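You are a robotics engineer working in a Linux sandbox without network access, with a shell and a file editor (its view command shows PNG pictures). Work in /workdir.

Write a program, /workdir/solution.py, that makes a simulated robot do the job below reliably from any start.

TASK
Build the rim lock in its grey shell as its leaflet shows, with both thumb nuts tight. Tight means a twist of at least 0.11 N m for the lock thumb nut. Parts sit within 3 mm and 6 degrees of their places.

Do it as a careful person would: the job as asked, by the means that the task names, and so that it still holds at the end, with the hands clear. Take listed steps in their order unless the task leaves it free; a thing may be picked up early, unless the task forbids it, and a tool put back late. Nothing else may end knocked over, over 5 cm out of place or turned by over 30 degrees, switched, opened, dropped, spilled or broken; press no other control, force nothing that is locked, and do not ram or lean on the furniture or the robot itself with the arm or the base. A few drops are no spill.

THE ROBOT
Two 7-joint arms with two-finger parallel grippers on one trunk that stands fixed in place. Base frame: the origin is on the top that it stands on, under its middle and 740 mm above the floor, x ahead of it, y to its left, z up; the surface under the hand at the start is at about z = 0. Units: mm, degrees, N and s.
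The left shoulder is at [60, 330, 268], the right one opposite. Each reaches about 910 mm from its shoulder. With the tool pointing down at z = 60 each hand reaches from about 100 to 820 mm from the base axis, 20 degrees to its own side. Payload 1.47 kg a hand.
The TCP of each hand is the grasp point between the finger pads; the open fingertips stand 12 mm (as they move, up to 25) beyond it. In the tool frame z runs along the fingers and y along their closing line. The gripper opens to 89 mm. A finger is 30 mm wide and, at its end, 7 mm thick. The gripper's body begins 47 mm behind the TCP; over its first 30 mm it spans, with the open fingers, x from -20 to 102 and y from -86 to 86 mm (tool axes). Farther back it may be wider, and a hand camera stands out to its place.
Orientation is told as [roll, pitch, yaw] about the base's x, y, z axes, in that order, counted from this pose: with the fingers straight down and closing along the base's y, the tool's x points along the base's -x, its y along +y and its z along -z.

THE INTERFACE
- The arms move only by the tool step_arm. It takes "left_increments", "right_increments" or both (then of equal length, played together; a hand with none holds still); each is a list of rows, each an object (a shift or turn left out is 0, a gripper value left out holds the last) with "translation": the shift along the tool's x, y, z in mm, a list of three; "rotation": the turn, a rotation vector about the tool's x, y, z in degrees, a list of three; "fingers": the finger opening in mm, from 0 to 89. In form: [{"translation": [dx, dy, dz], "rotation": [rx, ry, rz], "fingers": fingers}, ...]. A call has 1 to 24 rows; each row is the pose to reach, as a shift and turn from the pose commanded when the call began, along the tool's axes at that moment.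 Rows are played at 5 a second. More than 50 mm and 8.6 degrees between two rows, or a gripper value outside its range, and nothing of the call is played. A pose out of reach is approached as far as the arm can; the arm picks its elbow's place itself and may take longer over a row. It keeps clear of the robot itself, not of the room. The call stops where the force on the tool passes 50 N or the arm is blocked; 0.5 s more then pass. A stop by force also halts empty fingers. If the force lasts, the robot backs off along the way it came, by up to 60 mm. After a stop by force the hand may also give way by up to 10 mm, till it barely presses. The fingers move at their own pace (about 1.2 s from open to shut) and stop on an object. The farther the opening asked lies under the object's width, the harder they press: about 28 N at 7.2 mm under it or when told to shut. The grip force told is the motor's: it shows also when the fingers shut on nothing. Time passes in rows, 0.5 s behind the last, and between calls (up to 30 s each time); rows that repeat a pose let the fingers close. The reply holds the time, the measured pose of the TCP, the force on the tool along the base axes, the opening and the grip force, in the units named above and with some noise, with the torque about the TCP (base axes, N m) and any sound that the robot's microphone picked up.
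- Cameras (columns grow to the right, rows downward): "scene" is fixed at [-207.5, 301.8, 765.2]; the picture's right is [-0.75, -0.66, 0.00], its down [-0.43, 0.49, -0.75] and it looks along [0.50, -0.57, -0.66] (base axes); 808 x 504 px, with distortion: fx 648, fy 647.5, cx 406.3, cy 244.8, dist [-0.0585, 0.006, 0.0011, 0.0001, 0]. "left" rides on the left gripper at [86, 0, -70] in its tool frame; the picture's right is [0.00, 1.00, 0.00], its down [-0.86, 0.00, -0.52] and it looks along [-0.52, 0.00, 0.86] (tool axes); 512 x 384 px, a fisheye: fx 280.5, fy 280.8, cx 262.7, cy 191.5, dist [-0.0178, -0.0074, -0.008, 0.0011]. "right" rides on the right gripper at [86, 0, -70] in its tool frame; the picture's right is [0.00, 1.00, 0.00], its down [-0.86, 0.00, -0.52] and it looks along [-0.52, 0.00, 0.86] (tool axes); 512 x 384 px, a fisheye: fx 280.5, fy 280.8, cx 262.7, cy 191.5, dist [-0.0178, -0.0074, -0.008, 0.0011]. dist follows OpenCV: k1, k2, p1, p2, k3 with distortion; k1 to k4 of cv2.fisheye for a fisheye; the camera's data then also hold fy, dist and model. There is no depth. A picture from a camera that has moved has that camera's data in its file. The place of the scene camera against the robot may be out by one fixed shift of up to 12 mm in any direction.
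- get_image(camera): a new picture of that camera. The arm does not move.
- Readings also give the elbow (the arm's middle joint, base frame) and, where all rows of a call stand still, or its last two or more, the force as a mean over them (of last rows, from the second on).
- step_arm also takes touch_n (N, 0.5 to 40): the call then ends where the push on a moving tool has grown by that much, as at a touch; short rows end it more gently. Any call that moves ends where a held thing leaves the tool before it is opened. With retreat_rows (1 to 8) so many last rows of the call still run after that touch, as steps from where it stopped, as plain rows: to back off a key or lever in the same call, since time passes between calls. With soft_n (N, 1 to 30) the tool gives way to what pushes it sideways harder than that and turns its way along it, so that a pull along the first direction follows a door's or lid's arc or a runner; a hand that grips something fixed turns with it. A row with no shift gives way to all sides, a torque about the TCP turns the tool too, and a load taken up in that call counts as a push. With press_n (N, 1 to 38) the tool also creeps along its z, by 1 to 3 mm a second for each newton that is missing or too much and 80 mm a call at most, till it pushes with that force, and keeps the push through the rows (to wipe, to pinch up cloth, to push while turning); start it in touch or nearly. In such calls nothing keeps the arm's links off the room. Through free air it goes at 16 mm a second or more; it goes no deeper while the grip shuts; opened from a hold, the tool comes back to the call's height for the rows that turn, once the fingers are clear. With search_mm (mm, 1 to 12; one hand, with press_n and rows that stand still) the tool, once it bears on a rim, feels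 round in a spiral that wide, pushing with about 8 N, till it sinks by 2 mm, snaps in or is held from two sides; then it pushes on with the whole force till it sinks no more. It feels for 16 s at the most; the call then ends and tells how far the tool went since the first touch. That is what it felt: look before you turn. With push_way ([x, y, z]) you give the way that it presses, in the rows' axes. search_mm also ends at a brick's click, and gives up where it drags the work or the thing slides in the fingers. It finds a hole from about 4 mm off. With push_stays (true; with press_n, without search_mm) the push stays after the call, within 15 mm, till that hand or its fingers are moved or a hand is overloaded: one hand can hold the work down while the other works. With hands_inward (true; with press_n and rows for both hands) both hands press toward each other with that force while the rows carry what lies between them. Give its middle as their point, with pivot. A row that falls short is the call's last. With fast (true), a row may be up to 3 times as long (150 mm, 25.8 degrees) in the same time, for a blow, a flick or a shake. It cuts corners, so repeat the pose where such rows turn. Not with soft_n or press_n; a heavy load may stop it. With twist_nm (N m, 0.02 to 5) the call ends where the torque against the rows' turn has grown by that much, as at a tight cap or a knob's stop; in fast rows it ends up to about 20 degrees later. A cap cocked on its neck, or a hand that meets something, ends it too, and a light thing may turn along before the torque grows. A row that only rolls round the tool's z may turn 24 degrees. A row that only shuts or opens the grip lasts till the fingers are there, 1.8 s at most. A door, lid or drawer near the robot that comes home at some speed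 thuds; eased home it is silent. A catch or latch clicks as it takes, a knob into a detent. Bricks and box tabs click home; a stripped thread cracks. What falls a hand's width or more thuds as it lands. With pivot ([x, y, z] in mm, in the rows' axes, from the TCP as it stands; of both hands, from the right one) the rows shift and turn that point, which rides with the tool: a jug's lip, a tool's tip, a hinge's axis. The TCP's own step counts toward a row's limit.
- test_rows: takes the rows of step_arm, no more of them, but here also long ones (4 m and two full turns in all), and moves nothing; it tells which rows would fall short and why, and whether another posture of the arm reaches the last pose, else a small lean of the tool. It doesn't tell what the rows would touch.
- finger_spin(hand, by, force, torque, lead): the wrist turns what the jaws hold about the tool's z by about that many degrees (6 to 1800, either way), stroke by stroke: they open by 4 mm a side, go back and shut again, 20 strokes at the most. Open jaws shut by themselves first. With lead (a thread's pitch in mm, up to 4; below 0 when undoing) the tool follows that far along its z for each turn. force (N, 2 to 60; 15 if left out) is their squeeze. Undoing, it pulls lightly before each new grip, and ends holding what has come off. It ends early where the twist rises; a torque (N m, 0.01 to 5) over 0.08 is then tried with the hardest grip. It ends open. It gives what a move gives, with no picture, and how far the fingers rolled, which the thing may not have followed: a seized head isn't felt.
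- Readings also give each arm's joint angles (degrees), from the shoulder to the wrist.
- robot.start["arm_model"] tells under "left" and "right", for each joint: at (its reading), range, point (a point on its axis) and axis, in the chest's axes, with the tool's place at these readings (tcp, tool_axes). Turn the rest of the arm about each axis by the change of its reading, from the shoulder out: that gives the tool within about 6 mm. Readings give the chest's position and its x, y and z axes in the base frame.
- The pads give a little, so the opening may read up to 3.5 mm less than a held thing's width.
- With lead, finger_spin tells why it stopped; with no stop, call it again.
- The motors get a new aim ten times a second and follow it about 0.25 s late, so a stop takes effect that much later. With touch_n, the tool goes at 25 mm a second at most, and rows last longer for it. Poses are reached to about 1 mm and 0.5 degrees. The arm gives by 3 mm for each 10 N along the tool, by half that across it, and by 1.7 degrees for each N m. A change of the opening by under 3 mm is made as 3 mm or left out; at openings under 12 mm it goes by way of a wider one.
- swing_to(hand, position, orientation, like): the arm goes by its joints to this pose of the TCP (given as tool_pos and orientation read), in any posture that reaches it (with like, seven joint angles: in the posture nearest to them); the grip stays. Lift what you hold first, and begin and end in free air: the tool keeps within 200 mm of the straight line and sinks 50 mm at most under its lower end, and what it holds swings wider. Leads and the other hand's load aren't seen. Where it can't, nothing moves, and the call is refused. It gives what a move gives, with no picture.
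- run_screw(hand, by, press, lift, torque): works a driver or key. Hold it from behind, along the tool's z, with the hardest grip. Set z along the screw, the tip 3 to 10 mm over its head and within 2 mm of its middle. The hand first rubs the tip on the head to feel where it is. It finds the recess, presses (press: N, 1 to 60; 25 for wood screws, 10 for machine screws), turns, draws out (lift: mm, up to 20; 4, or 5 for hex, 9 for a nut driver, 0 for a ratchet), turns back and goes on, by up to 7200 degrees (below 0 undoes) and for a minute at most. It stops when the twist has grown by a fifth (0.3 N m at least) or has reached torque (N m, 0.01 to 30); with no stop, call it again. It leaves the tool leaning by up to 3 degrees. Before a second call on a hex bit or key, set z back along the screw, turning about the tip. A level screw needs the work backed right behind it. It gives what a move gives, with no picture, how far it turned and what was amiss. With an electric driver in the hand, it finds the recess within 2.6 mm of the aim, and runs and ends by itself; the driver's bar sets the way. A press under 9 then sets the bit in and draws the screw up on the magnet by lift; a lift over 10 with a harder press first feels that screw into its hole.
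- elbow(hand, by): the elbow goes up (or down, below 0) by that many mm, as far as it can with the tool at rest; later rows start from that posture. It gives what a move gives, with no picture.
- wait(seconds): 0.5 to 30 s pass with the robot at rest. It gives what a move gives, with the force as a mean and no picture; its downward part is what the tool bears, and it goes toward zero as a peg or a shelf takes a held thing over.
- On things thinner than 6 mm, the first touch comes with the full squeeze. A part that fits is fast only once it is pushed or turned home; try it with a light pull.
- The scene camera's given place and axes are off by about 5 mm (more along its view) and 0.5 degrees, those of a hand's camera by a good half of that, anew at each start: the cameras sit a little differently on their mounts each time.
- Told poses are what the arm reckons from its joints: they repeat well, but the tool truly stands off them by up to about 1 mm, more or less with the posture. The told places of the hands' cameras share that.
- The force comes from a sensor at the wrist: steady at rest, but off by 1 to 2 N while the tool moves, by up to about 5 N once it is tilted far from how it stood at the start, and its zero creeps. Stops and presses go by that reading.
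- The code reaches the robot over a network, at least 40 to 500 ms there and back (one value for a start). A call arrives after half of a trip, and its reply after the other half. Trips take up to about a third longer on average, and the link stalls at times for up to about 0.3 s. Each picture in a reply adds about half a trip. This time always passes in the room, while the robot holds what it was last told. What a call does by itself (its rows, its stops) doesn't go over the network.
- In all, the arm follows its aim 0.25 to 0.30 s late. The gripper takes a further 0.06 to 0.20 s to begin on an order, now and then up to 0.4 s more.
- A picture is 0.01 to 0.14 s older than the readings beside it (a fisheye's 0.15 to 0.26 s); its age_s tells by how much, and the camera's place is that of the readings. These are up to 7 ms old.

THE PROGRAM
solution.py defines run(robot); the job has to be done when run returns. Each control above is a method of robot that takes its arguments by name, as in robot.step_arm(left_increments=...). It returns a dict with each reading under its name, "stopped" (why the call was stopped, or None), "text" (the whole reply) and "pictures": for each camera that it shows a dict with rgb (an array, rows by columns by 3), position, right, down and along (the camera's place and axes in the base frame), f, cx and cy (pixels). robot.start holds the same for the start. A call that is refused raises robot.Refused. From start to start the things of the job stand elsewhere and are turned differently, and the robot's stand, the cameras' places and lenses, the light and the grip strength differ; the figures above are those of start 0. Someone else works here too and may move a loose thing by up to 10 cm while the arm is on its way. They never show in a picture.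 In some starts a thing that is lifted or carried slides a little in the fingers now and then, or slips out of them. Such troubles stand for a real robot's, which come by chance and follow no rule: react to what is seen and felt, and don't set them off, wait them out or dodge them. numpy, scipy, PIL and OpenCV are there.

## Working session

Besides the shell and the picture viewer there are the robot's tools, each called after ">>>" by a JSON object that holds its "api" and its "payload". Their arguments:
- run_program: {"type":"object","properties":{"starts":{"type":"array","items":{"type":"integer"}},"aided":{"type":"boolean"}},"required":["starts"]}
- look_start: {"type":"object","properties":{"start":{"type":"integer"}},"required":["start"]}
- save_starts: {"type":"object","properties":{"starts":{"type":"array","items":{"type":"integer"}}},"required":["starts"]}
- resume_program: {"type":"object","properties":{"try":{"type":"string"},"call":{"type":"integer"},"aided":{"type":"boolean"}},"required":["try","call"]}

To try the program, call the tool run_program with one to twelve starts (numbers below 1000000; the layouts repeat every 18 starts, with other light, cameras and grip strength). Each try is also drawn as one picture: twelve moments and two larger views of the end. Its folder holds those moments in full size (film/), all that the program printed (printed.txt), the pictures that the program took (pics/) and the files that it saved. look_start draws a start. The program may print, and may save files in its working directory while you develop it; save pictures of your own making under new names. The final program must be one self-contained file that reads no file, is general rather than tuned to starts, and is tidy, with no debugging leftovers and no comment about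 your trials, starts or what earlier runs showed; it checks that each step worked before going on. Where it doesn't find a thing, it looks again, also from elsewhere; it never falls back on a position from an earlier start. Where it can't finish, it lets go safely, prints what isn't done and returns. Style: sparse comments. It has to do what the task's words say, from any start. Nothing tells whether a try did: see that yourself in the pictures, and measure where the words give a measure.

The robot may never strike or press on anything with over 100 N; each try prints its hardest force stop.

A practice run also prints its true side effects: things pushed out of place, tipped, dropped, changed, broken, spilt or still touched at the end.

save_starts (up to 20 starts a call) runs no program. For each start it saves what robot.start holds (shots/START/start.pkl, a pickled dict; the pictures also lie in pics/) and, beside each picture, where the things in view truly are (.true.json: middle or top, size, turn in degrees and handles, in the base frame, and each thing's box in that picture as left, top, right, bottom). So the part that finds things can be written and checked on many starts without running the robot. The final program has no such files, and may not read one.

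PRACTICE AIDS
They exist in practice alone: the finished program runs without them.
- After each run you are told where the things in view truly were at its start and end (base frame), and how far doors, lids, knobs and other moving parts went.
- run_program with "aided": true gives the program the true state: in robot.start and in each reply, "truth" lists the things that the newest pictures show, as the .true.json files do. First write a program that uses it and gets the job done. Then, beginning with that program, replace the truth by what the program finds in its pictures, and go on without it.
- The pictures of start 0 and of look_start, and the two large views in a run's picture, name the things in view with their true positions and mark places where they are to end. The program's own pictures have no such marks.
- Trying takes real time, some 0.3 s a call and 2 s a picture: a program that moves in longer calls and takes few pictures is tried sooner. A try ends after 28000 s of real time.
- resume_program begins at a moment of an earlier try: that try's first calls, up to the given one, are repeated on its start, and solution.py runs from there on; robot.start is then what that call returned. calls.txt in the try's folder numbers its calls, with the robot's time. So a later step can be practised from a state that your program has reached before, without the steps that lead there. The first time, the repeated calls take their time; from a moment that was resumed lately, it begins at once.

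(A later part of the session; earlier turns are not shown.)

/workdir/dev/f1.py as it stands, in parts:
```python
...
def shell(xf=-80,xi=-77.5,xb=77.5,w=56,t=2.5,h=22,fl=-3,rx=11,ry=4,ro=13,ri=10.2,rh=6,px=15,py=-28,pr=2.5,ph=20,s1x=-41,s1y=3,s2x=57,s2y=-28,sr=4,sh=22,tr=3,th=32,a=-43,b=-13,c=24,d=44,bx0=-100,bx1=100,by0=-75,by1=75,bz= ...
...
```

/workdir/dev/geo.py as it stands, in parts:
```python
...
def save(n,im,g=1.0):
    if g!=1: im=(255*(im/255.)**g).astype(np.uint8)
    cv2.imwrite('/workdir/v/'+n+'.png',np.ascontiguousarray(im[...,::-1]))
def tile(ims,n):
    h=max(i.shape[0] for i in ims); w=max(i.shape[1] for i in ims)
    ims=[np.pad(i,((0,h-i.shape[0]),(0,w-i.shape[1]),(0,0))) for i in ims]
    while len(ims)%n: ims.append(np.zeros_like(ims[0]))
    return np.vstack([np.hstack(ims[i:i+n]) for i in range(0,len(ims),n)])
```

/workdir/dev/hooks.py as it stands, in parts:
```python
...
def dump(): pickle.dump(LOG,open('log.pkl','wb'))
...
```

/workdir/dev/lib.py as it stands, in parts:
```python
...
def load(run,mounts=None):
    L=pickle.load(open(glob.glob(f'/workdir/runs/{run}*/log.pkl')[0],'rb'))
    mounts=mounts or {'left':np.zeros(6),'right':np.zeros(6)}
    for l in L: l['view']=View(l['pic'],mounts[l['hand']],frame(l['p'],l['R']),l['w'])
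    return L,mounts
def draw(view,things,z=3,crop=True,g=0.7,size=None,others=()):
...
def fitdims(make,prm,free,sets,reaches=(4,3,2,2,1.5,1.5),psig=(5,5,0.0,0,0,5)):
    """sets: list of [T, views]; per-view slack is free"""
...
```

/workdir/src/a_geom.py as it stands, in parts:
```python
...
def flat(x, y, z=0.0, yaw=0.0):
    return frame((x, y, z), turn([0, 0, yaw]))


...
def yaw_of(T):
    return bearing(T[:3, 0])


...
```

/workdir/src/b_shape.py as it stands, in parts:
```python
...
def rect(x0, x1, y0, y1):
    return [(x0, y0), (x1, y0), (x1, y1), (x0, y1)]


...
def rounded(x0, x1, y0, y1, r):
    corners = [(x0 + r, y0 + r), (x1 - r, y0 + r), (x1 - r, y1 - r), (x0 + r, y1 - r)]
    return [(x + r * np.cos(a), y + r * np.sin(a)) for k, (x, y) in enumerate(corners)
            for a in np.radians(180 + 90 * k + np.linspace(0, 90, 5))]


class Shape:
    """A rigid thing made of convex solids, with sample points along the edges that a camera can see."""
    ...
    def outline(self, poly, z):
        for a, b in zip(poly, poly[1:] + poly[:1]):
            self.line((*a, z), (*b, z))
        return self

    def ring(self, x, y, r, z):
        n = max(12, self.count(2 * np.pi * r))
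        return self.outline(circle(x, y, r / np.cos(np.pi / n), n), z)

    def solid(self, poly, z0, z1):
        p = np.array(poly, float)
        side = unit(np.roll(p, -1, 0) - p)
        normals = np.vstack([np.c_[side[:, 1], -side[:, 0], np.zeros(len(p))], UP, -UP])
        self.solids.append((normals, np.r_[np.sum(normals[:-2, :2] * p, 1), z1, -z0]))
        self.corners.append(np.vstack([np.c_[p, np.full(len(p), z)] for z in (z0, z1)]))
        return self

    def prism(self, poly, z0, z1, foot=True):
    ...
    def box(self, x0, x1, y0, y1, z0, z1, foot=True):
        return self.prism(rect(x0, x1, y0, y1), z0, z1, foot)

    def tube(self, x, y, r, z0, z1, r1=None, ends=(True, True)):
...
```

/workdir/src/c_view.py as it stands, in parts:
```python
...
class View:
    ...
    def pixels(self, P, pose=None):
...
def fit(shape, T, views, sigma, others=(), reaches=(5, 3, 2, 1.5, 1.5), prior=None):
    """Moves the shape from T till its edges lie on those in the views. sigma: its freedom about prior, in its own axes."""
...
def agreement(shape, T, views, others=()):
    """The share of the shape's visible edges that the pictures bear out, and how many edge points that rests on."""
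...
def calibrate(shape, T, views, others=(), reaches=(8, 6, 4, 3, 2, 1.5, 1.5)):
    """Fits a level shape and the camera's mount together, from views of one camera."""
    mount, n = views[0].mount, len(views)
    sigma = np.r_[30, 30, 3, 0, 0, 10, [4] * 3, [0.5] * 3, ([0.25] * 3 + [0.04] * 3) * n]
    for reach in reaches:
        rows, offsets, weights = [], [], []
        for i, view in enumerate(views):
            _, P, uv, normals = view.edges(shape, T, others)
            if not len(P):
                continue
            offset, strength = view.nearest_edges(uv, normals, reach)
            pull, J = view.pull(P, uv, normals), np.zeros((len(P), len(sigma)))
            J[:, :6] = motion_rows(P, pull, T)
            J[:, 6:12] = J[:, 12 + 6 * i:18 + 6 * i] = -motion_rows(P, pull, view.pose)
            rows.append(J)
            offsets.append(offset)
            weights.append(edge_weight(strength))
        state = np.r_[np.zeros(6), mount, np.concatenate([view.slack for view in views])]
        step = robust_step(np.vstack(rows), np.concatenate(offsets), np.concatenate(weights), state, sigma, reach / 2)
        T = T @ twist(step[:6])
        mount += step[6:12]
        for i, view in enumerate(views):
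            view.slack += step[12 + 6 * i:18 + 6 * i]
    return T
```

View /workdir/v/a.png

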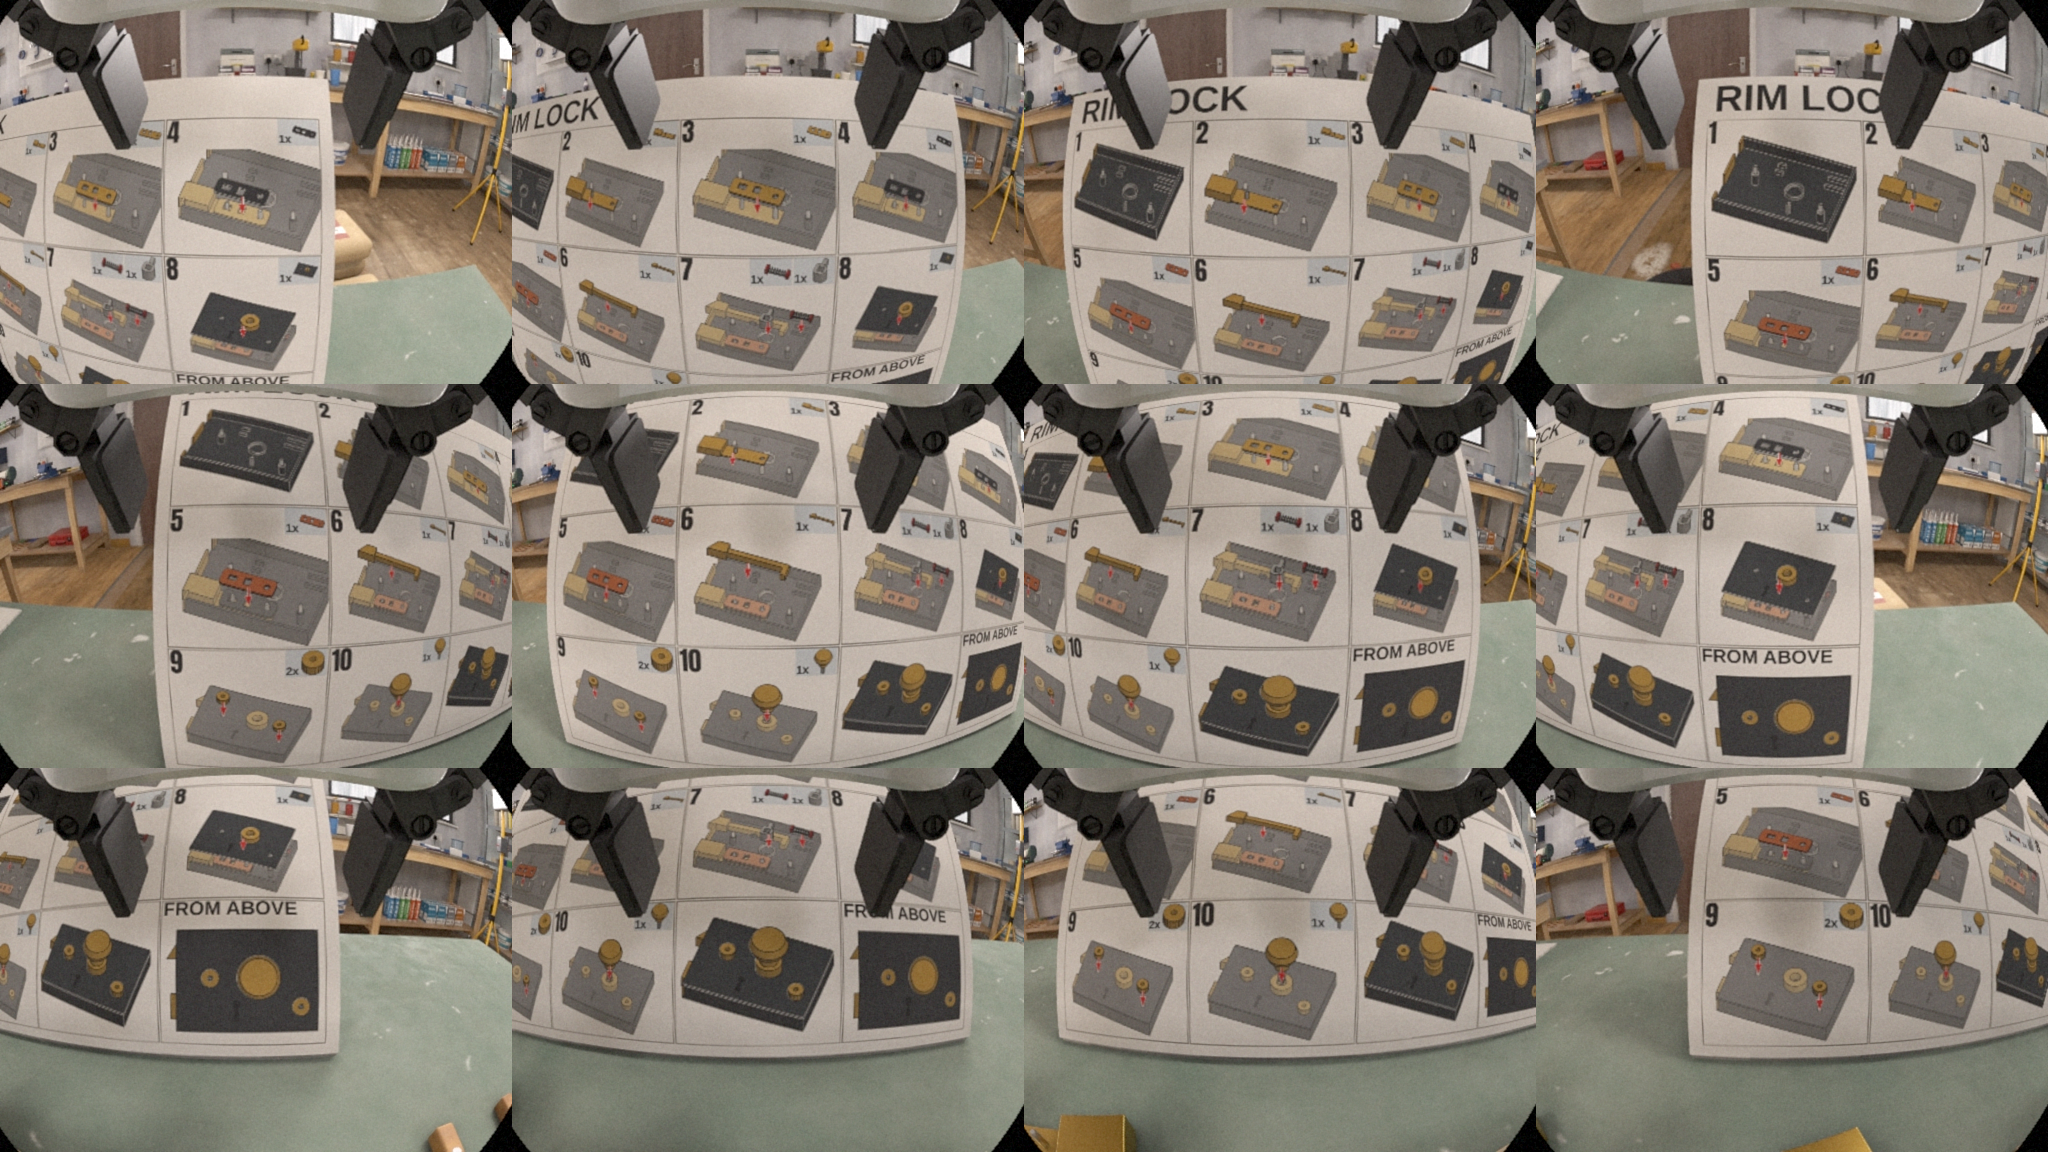

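```bash
cd /workdir/dev && cat > t1.py <<'E'
from lib import *
for run in ('004','007','008'):
    L,m=load(run)
    print(run,[(i,l['tag']) for i,l in enumerate(L)])
L,m=load('004')
save('a',tile([l['pic']['rgb'] for l in L if l['tag']!='shell'][:20],4),0.8)
E
python t1.py
```

```text
004 [(0, 'shell'), (1, 'shell'), (2, 'shell'), (3, 'shell'), (4, 'shell'), (5, 'shell'), (6, 'shell'), (7, 'shell'), (8, 'shell'), (9, 'shell'), (10, 'shell'), (11, 'shell'), (12, 'shell'), (13, 'shell'), (14, 'lever'), (15, 'lever'), (16, 'lever'), (17, 'lever'), (18, 'lever'), (19, 'dead'), (20, 'dead'), (21, 'dead'), (22, 'dead'), (23, 'dead'), (24, 'latch'), (25, 'latch'), (26, 'latch'), (27, 'latch'), (28, 'latch'), (29, 'foll'), (30, 'foll'), (31, 'foll'), (32, 'foll'), (33, 'spring'), (34, 'spring'), (35, 'spring'), (36, 'spring'), (37, 'spring'), (38, 'cover'), (39, 'cover'), (40, 'cover'), (41, 'cover'), (42, 'cover')]
007 [(0, 'shell'), (1, 'shell'), (2, 'shell'), (3, 'shell'), (4, 'shell'), (5, 'knob'), (6, 'knob'), (7, 'knob'), (8, 'knob'), (9, 'knob'), (10, 'knob'), (11, 'knob'), (12, 'knob'), (13, 'nut'), (14, 'nut'), (15, 'nut'), (16, 'nut'), (17, 'nut'), (18, 'cover'), (19, 'cover'), (20, 'cover'), (21, 'cover'), (22, 'cover'), (23, 'foll'), (24, 'foll'), (25, 'foll'), (26, 'foll'), (27, 'foll'), (28, 'mask'), (29, 'mask'), (30, 'mask'), (31, 'mask'), (32, 'mask'), (33, 'mask'), (34, 'mask'), (35, 'mask'), (36, 'mask'), (37, 'mask'), (38, 'mask'), (39, 'mask'), (40, 'mask'), (41, 'grip'), (42, 'grip'), (43, 'grip'), (44, 'grip')]
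008 [(0, 'shell'), (1, 'shell'), (2, 'shell'), (3, 'shell'), (4, 'shell'), (5, 'shell'), (6, 'shell'), (7, 'shell'), (8, 'shell'), (9, 'shell'), (10, 'shell'), (11, 'mask'), (12, 'mask'), (13, 'mask'), (14, 'mask'), (15, 'mask'), (16, 'mask'), (17, 'mask'), (18, 'grip'), (19, 'grip')]
```

View /workdir/v/a.png

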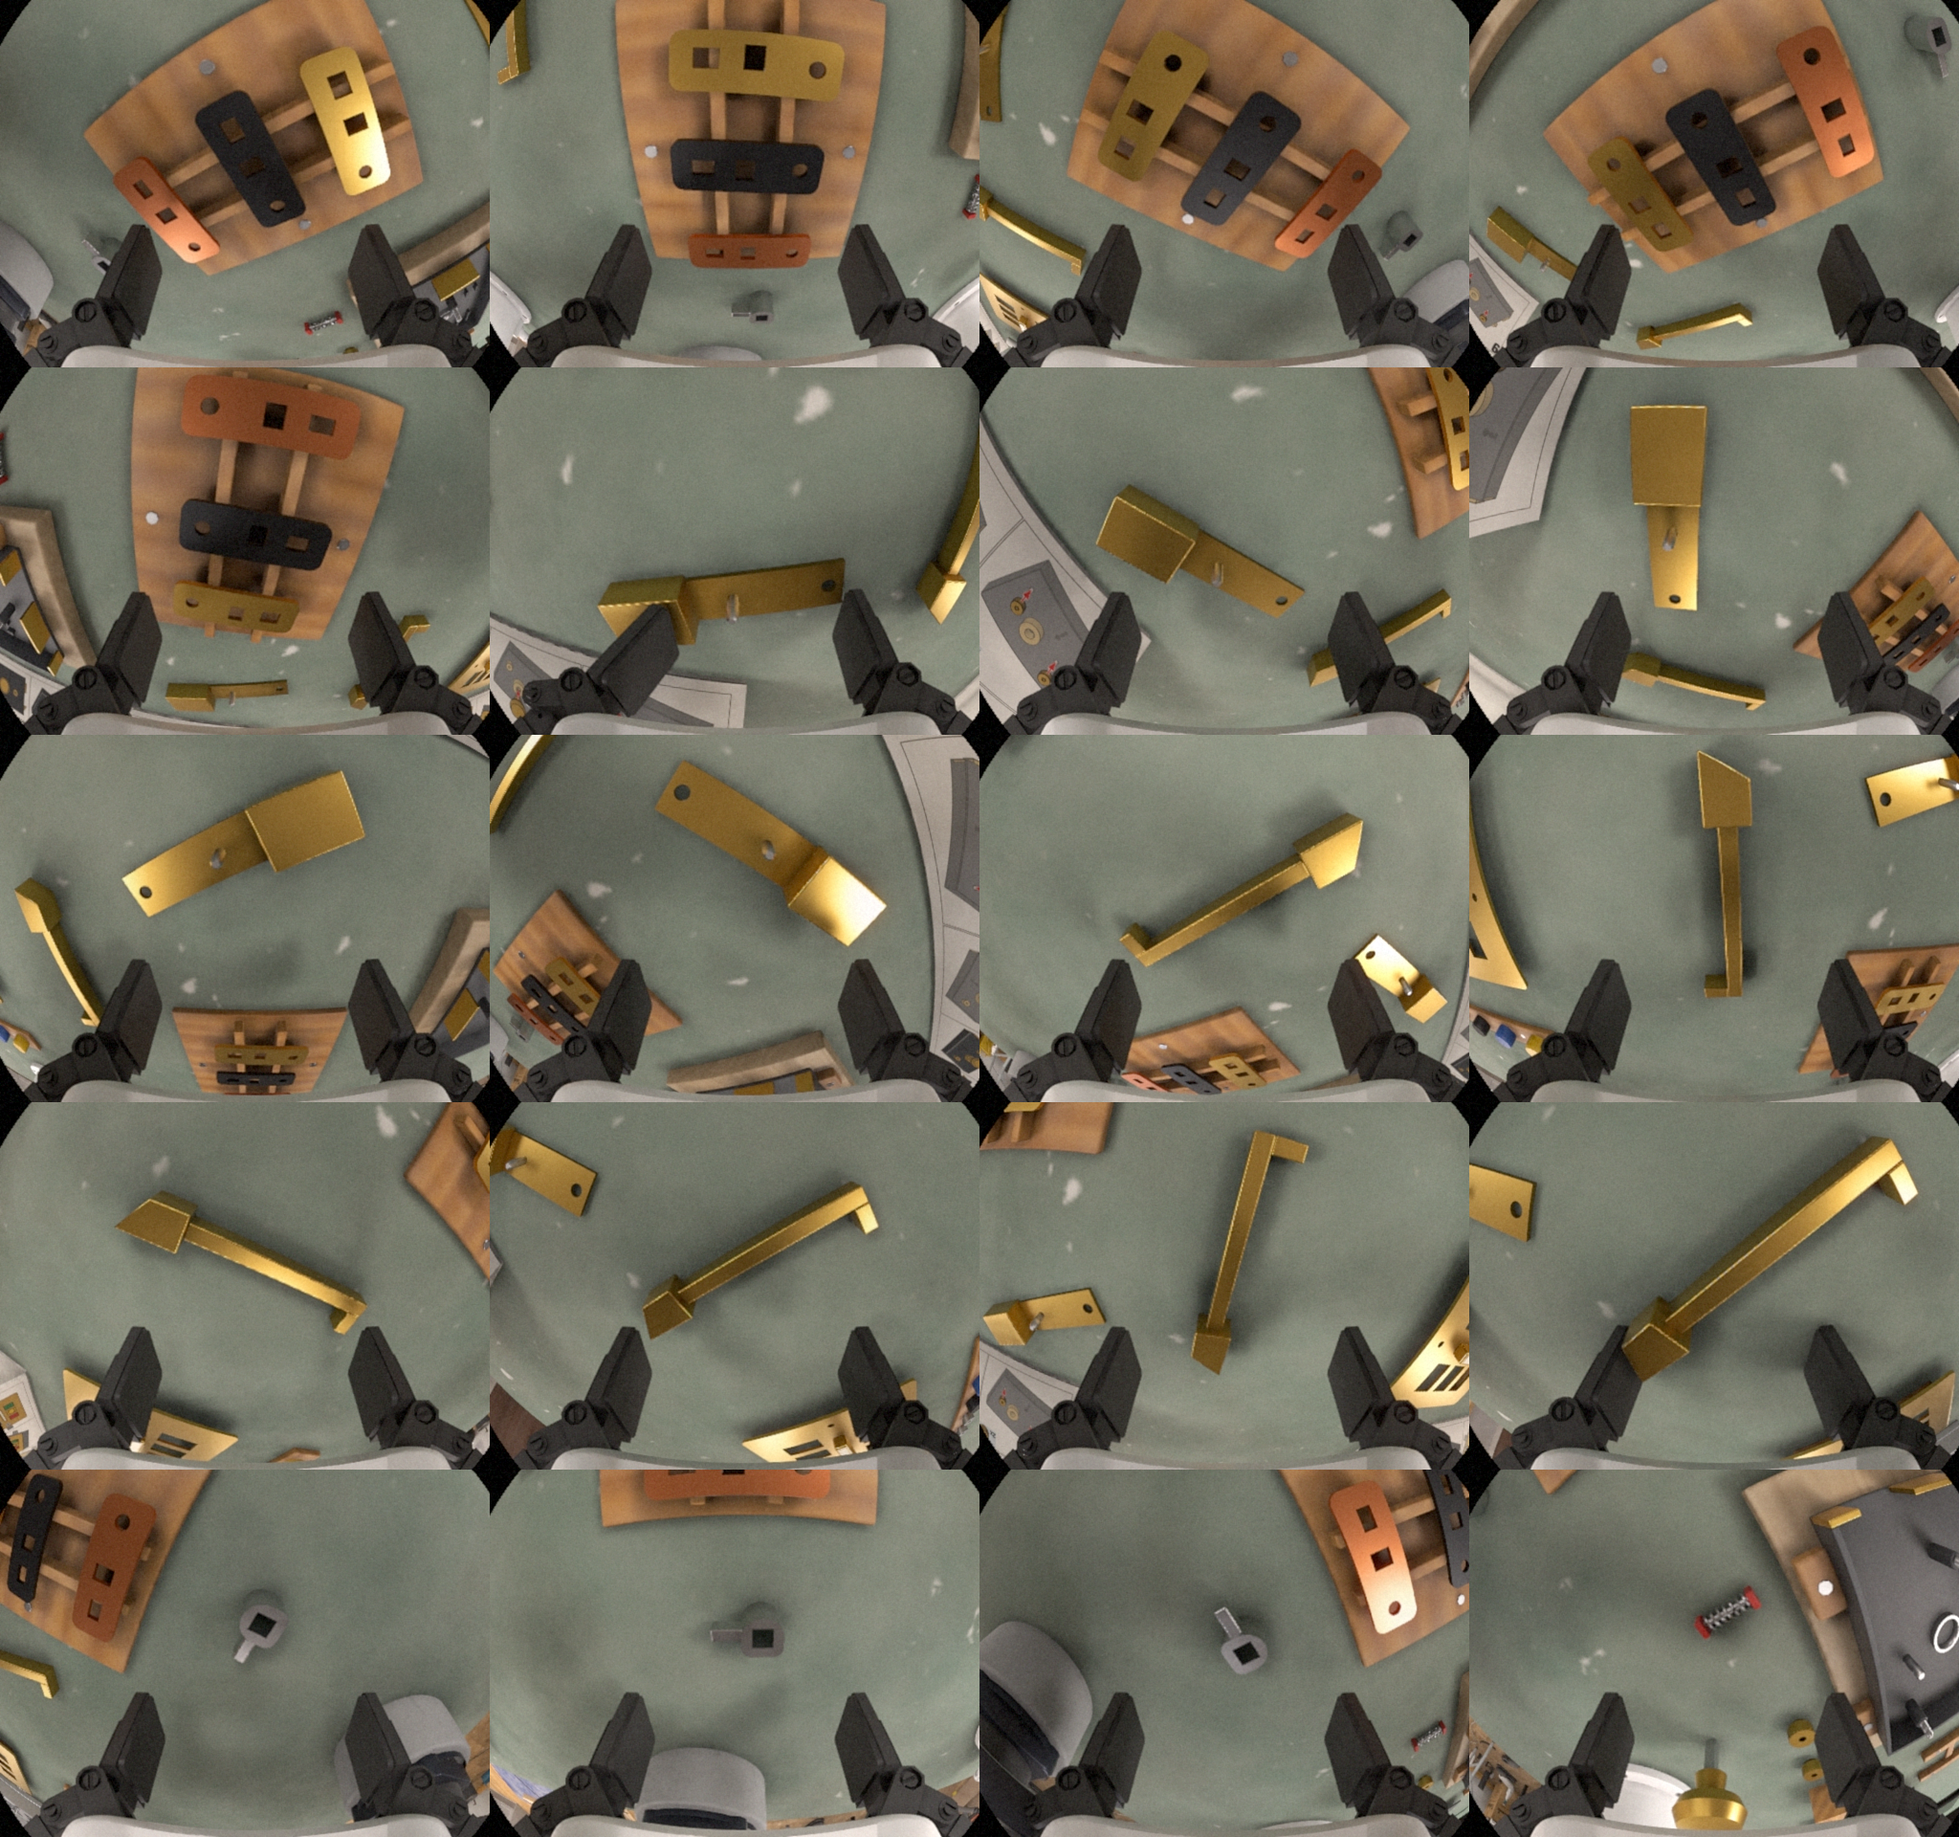

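```bash
cd /workdir && sed -i 's/\[4\] \* 3, \[0.5\] \* 3/4, 4, 7, [0.5] * 3/' src/c_view.py && cd dev && cat > g1.py <<'E'
from lib import *
from f1 import shell
import inspect
prm={k:v.default for k,v in inspect.signature(shell).parameters.items()}
prm.update(dict(xf=-78,xi=-75,xb=78,w=56,t=3,h=22,rx=12,ry=4,ro=12.7,ri=10,rh=7,px=16,py=-28,pr=2.3,s1x=-40,s2x=58,sr=4.4,tr=2.9,c=23.2,d=42.8,g0=-22,g1=-12,gy=33,gw=4.6,gt=2.8,gh=8,c0=45,cw=5.7))
sets=[];M={}
for run in ('004','008'):
    L,m=load(run); V=[l['view'] for l in L if l['tag']=='shell']; M[run]=m
    T=calibrate(shell(**prm),flat(350,-250,19.5,-90),V); print(T[:3,3],yaw_of(T),m['right'],agreement(shell(**prm),T,V))
    sets.append([T,V])
for it in range(3):
    prm=fitdims(shell,prm,[k for k in prm if k not in('fl','sh','th','xb','xf','w','bz')],sets,psig=(5,5,3,0,0,5),reaches=(2,1.5,1.5))
    for s in sets:
        s[0]=calibrate(shell(**prm),s[0],s[1],reaches=(2,1.5,1.5)); print(s[0][:3,3],yaw_of(s[0]),s[1][0].mount,agreement(shell(**prm),*s))
M['007']=M['008']
pickle.dump(M,open('mounts.pkl','wb'))
save('a',tile([draw(v,[(shell(**prm),T)],size=950) for v,T in ((sets[0][1][3],sets[0][0]),(sets[1][1][9],sets[1][0]))],2))
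E
time python g1.py
```

```text
[ 349.91 -248.62   22.24] -89.71750070281466 [-1.11  2.41 -0.54 -0.38 -0.25 -0.34] (np.float64(0.7178900328490505), 10085)
[ 349.65 -249.01   20.34] -89.75437861577534 [ 0.6  -0.61 -8.82 -0.3  -0.01 -0.15] (np.float64(0.7874054437441477), 9117)
{'xi': -75.14, 't': 2.89, 'h': 21.93, 'rx': 11.98, 'ry': 3.99, 'ro': 12.69, 'ri': 10.05, 'rh': 6.96, 'px': 15.97, 'py': -28.07, 'pr': 2.08, 'ph': 20.03, 's1x': -40.16, 's1y': 3.06, 's2x': 58.21, 's2y': -27.92, 'sr': 4.3, 'tr': 2.79, 'a': -42.83, 'b': -13.2, 'c': 23.23, 'd': 42.88, 'bx0': -100.07, 'bx1': 100.11, 'by0': -74.98, 'by1': 75.05, 'g0': -21.76, 'g1': -12.31, 'gy': 33.13, 'gw': 4.6, 'gt': 2.78, 'gh': 7.78, 'c0': 44.53, 'cw': 5.74}
[ 349.93 -248.63   20.35] -89.7387927833178 [-1.13  1.61  1.22 -0.4  -0.25 -0.33] (np.float64(0.7655430403048089), 10080)
[ 349.64 -249.03   20.4 ] -89.78851072645564 [ 0.6  -0.69 -9.02 -0.33 -0.02 -0.13] (np.float64(0.7927938384014275), 9120)
{'xi': -75.12, 't': 2.89, 'h': 21.92, 'rx': 11.98, 'ry': 3.99, 'ro': 12.69, 'ri': 10.05, 'rh': 6.96, 'px': 15.97, 'py': -28.06, 'pr': 2.08, 'ph': 20.0, 's1x': -40.15, 's1y': 3.06, 's2x': 58.22, 's2y': -27.91, 'sr': 4.3, 'tr': 2.8, 'a': -42.83, 'b': -13.2, 'c': 23.23, 'd': 42.87, 'bx0': -100.05, 'bx1': 100.1, 'by0': -74.96, 'by1': 75.03, 'g0': -21.74, 'g1': -12.31, 'gy': 33.13, 'gw': 4.6, 'gt': 2.78, 'gh': 7.76, 'c0': 44.52, 'cw': 5.74}
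[ 349.93 -248.63   20.32] -89.7408689834582 [-1.13  1.58  1.27 -0.41 -0.26 -0.33] (np.float64(0.7659631319268768), 10080)
[ 349.64 -249.02   20.4 ] -89.79109924726191 [ 0.61 -0.7  -9.   -0.33 -0.02 -0.12] (np.float64(0.7927422801917847), 9121)
{'xi': -75.12, 't': 2.89, 'h': 21.91, 'rx': 11.98, 'ry': 3.99, 'ro': 12.69, 'ri': 10.05, 'rh': 6.95, 'px': 15.98, 'py': -28.06, 'pr': 2.08, 'ph': 20.01, 's1x': -40.15, 's1y': 3.05, 's2x': 58.22, 's2y': -27.92, 'sr': 4.3, 'tr': 2.79, 'a': -42.83, 'b': -13.2, 'c': 23.23, 'd': 42.87, 'bx0': -100.04, 'bx1': 100.1, 'by0': -74.96, 'by1': 75.03, 'g0': -21.74, 'g1': -12.3, 'gy': 33.13, 'gw': 4.6, 'gt': 2.78, 'gh': 7.76, 'c0': 44.52, 'cw': 5.74}
[ 349.93 -248.63   20.32] -89.74335064921569 [-1.13  1.58  1.27 -0.41 -0.26 -0.33] (np.float64(0.7657309122864302), 10081)
[ 349.64 -249.02   20.41] -89.79125113512625 [ 0.61 -0.7  -9.   -0.33 -0.02 -0.13] (np.float64(0.7931355085012088), 9121)
real	0m13.745s
user	0m19.226s
sys	0m0.262s
```

View /workdir/v/a.png

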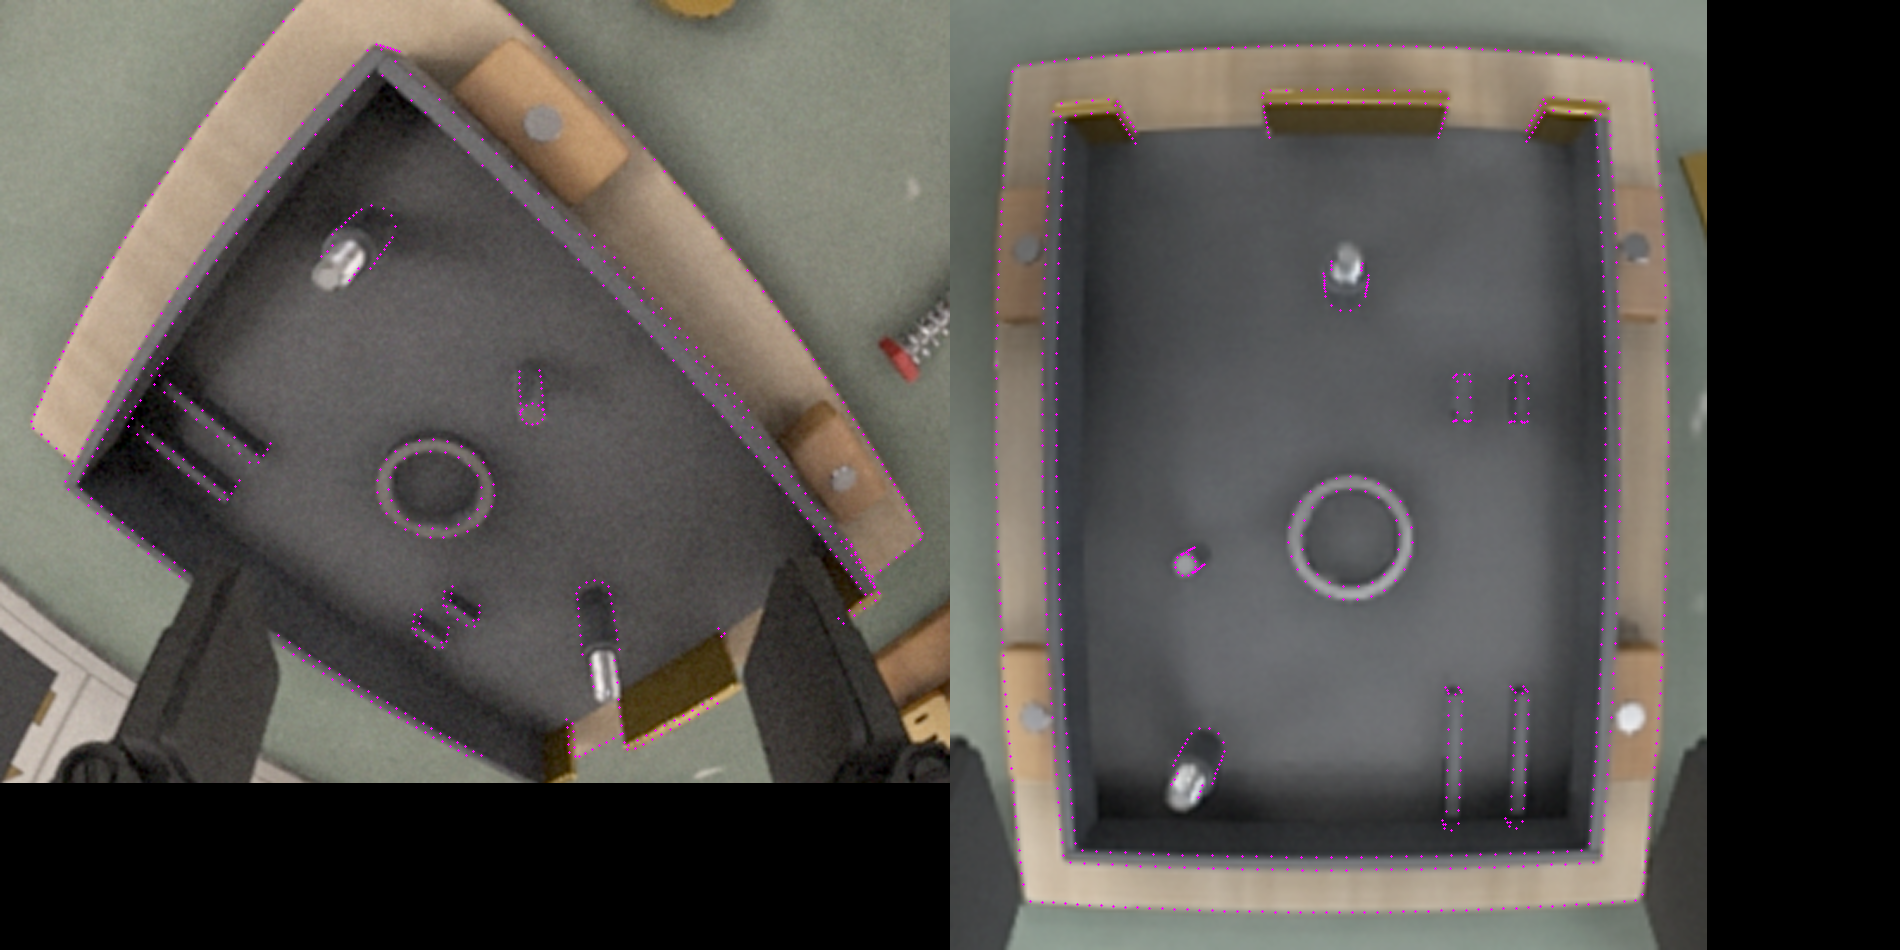

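```bash
cd /workdir/dev && cat > g2.py <<'E'
from lib import *
import inspect
def defaults(f): return {k:v.default for k,v in inspect.signature(f).parameters.items()}
def dead(x0=-53.5,xh=-14,x1=53.5,wh=14,h=17,wt=12,t=3,hx=47,hr=3.2,sx=5,sr=2,sh=16,hy=0,sy=0,tz=0.):
    s=Shape(2); s.box(x0,xh,-wh,wh,0,h).box(xh,x1,-wt,wt,tz,t).ring(hx,hy,hr,t).tube(sx,sy,sr,t,sh,ends=(True,True)); return s
def lever(x0=-33,x1=33,w=12,r=5,t=3,hx=23,hy=0,hr=3.2,a0=-24,a1=-14,a2=-4,a3=4,b0=-5,b1=3,b2=-5,b3=5):
    s=Shape(2); s.prism(rounded(x0,x1,-w,w,r),0,t).ring(hx,hy,hr,t).outline(rect(a0,a1,a2,a3),t).outline(rect(b0,b1,b2,b3),t); return s
def latch(x0=-62,xb=-50,xh=-32,y0=-7,y1=11,h=17,r0=-2,r1=6,rh=13,x1=62,k0=54,ky=-15,kh=13,rz=0.,kz=0.,k1=62):
    s=Shape(2); s.prism([(x0,y0),(xh,y0),(xh,y1),(xb,y1)],0,h).box(xh,x1,r0,r1,rz,rh).box(k0,k1,ky,r0,kz,kh); return s
def spring(x0=-17,x1=17,w=5,h=10,c=4):
    s=Shape(1.5); s.box(x0,x0+c,-w,w,0,h).box(x1-c,x1,-w,w,0,h); s.solid(rect(x0,x1,-3,3),2,8); return s
M=pickle.load(open('mounts.pkl','rb'))
def views(run,tag,skip=0):
    L,_=load(run,M[run]); return [l['view'] for l in L if l['tag']==tag][skip:]
def show(f,prm,sets,n=4,size=480):
    return [draw(v,[(f(**prm),T)],size=size) for T,vs in sets for v in vs[:n]]
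if __name__=='__main__':
    ims=[]
    for f,V,T,fixed in ((dead,views('004','dead',1),flat(452,-14,0,116),('x0','tz')),(latch,views('004','latch'),flat(383,102,0,-177),('x1','r0','rz','kz')),(spring,views('004','spring'),flat(240,-199,0,-176),('x0',))):
        prm=defaults(f); T=fit(f(**prm),T,V,(5,5,2,0,0,5),reaches=(10,7,5,3,2)); sets=[[T,V]]
        for it in range(2): prm=fitdims(f,prm,[k for k in prm if k not in fixed],sets,psig=(5,5,1,0,0,5))
        print(sets[0][0][:3,3],yaw_of(sets[0][0]),agreement(f(**prm),*sets[0]))
        ims+=show(f,prm,sets)
    save('a',tile(ims,4))
E
time python g2.py
```

```text
{'xh': -14.33, 'x1': 54.34, 'wh': 13.87, 'h': 16.0, 'wt': 12.11, 't': 2.38, 'hx': 47.07, 'hr': 3.18, 'sx': 4.84, 'sr': 1.99, 'sh': 15.92, 'hy': -0.08, 'sy': -0.52}
{'xh': -14.32, 'x1': 54.35, 'wh': 13.87, 'h': 15.96, 'wt': 12.12, 't': 2.35, 'hx': 47.08, 'hr': 3.18, 'sx': 4.87, 'sr': 1.99, 'sh': 15.86, 'hy': -0.08, 'sy': -0.54}
[452.06 -13.32   0.56] 116.25260878845324 (np.float64(0.7647607744733215), 1085)
{'x0': -62.44, 'xb': -50.5, 'xh': -32.55, 'y0': -6.67, 'y1': 11.21, 'h': 15.46, 'r1': 6.25, 'rh': 10.71, 'k0': 54.6, 'ky': -14.86, 'kh': 10.79, 'k1': 62.05}
{'x0': -62.46, 'xb': -50.52, 'xh': -32.57, 'y0': -6.68, 'y1': 11.21, 'h': 15.42, 'r1': 6.25, 'rh': 10.67, 'k0': 54.58, 'ky': -14.9, 'kh': 10.72, 'k1': 62.05}
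[382.35 101.8    0.44] -176.44757820344967 (np.float64(0.7685801322515248), 1280)
{'x1': 16.86, 'w': 4.83, 'h': 9.29, 'c': 3.68}
{'x1': 16.86, 'w': 4.8, 'h': 9.36, 'c': 3.67}
[ 239.76 -198.08    0.29] -176.3142364678193 (np.float64(0.7767073461777321), 398)
real	0m2.557s
user	0m3.588s
sys	0m0.244s
```

View /workdir/v/a.png

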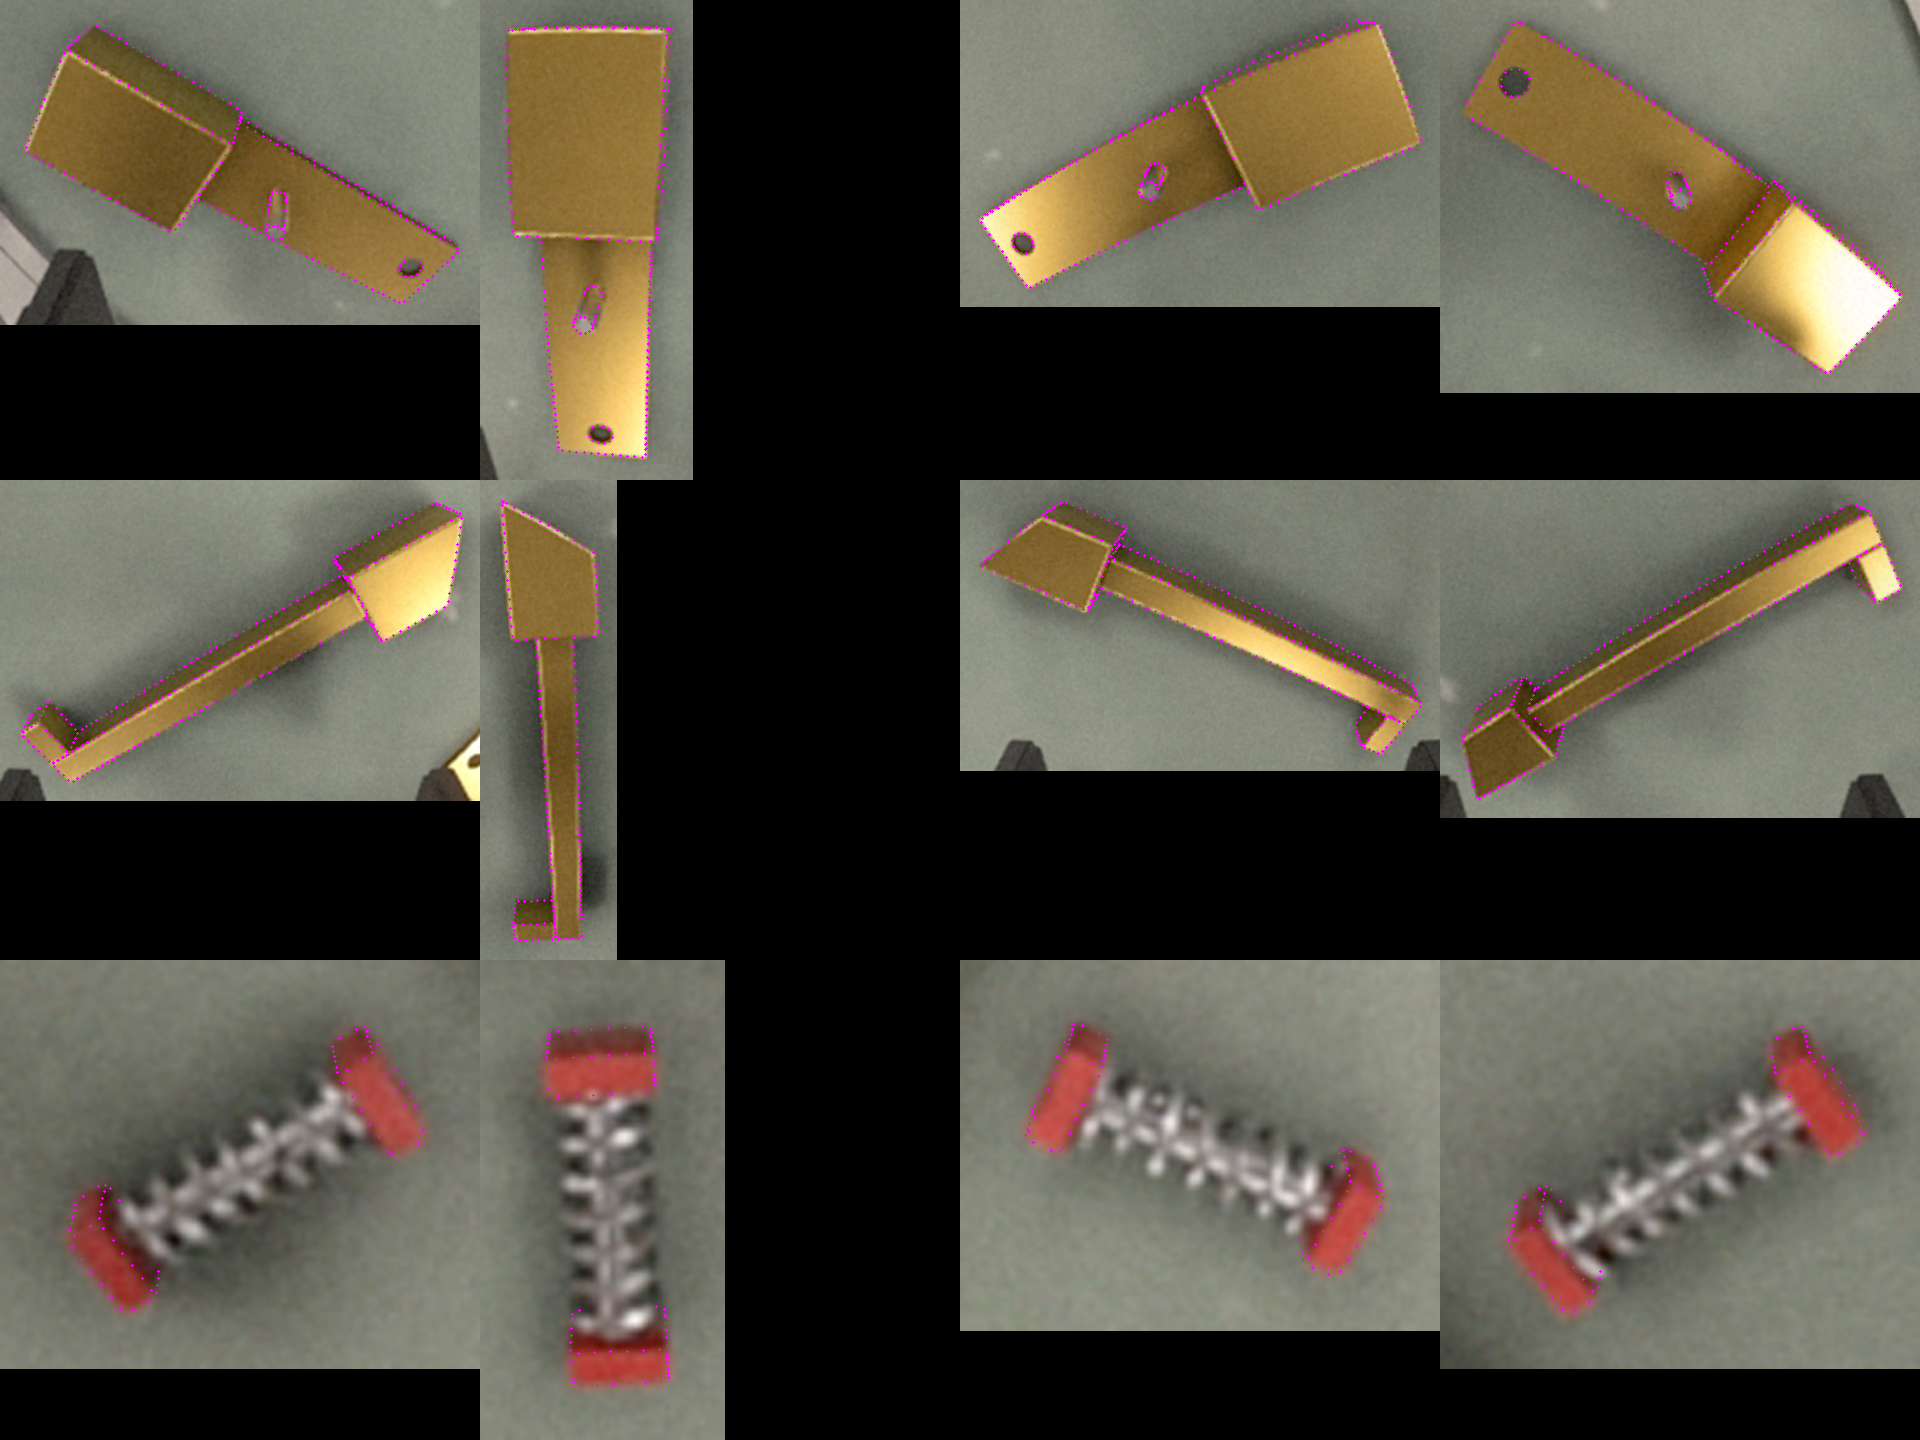

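```bash
cd /workdir/dev && cat > g3.py <<'E'
from g2 import *
ims=[]
V=views('004','lever')
for T in (flat(311,-31,16,-94),flat(267,-28,16,-93),flat(215,-30,16,-90)):
    f=lever; prm=defaults(f); T=fit(f(**prm),T,V,(5,5,2,0,0,5),reaches=(7,5,3,2)); sets=[[T,V]]
    for it in range(2): prm=fitdims(f,prm,[k for k in prm if k not in ('x0',)],sets,psig=(5,5,1,0,0,5),reaches=(6,4,3,2,1.5))
    print(sets[0][0][:3,3],yaw_of(sets[0][0]),agreement(f(**prm),*sets[0]))
    ims+=show(f,prm,sets,n=5,size=380)
save('a',tile(ims,5))
L,_=load('007',M['007'])
def crop(v,P,r,size=380):
    uv=v.pixels(np.array(P,float)); d=np.linalg.norm(v.eye-P); rr=int(r*280/d)
    im=np.pad(v.rgb,((200,200),(200,200),(0,0))); x,y=(uv+200).astype(int)
    return cv2.resize(im[y-rr:y+rr,x-rr:x+rr],(size,size),interpolation=cv2.INTER_CUBIC)
ims=[crop(l['view'],(460,-396,38),50) for l in L if l['tag']=='knob']+[crop(l['view'],(397,-615,7),16) for l in L if l['tag']=='nut'][:5]+[crop(l['view'],(252,-354,10),24) for l in L if l['tag']=='foll']+[cv2.resize(l['pic']['rgb'],(380,285)) for l in L if l['tag']=='cover'][:2]
save('b',tile(ims,5),0.7)
E
time python g3.py
```

```text
{'x1': 33.45, 'w': 12.2, 'r': 5.25, 't': 2.96, 'hx': 23.3, 'hy': -0.03, 'hr': 3.28, 'a0': -23.8, 'a1': -14.05, 'a2': -2.92, 'a3': 5.02, 'b0': -4.6, 'b1': 2.86, 'b2': -2.71, 'b3': 6.85}
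{'x1': 33.46, 'w': 12.2, 'r': 5.26, 't': 2.96, 'hx': 23.31, 'hy': -0.02, 'hr': 3.28, 'a0': -23.8, 'a1': -14.04, 'a2': -2.92, 'a3': 5.02, 'b0': -4.6, 'b1': 2.86, 'b2': -2.7, 'b3': 6.86}
[311.17 -29.83  16.14] -93.37558980662646 (np.float64(0.7452983855930486), 858)
{'x1': 33.66, 'w': 12.24, 'r': 5.1, 't': 0.47, 'hx': 23.62, 'hy': 0.14, 'hr': 2.98, 'a0': -23.98, 'a1': -14.03, 'a2': -3.49, 'a3': 2.48, 'b0': -4.77, 'b1': 3.11, 'b2': -5.14, 'b3': 3.62}
{'x1': 33.67, 'w': 12.25, 'r': 5.1, 't': 0.43, 'hx': 23.7, 'hy': 0.1, 'hr': 3.04, 'a0': -23.97, 'a1': -14.01, 'a2': -3.49, 'a3': 2.46, 'b0': -4.76, 'b1': 3.13, 'b2': -5.14, 'b3': 3.61}
[266.54 -26.49  17.74] -92.38435873597805 (np.float64(0.7538920418237207), 935)
{'x1': 33.5, 'w': 12.11, 'r': 5.18, 't': 2.81, 'hx': 23.41, 'hy': -0.07, 'hr': 3.34, 'a0': -23.61, 'a1': -13.98, 'a2': -2.94, 'a3': 3.41, 'b0': -4.46, 'b1': 3.05, 'b2': -4.29, 'b3': 5.19}
{'x1': 33.51, 'w': 12.11, 'r': 5.18, 't': 2.8, 'hx': 23.41, 'hy': -0.07, 'hr': 3.33, 'a0': -23.63, 'a1': -13.99, 'a2': -2.94, 'a3': 3.41, 'b0': -4.45, 'b1': 3.05, 'b2': -4.29, 'b3': 5.2}
[214.45 -28.94  16.33] -89.6170252976804 (np.float64(0.8251773694149372), 809)
real	0m2.490s
user	0m3.498s
sys	0m0.323s
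```

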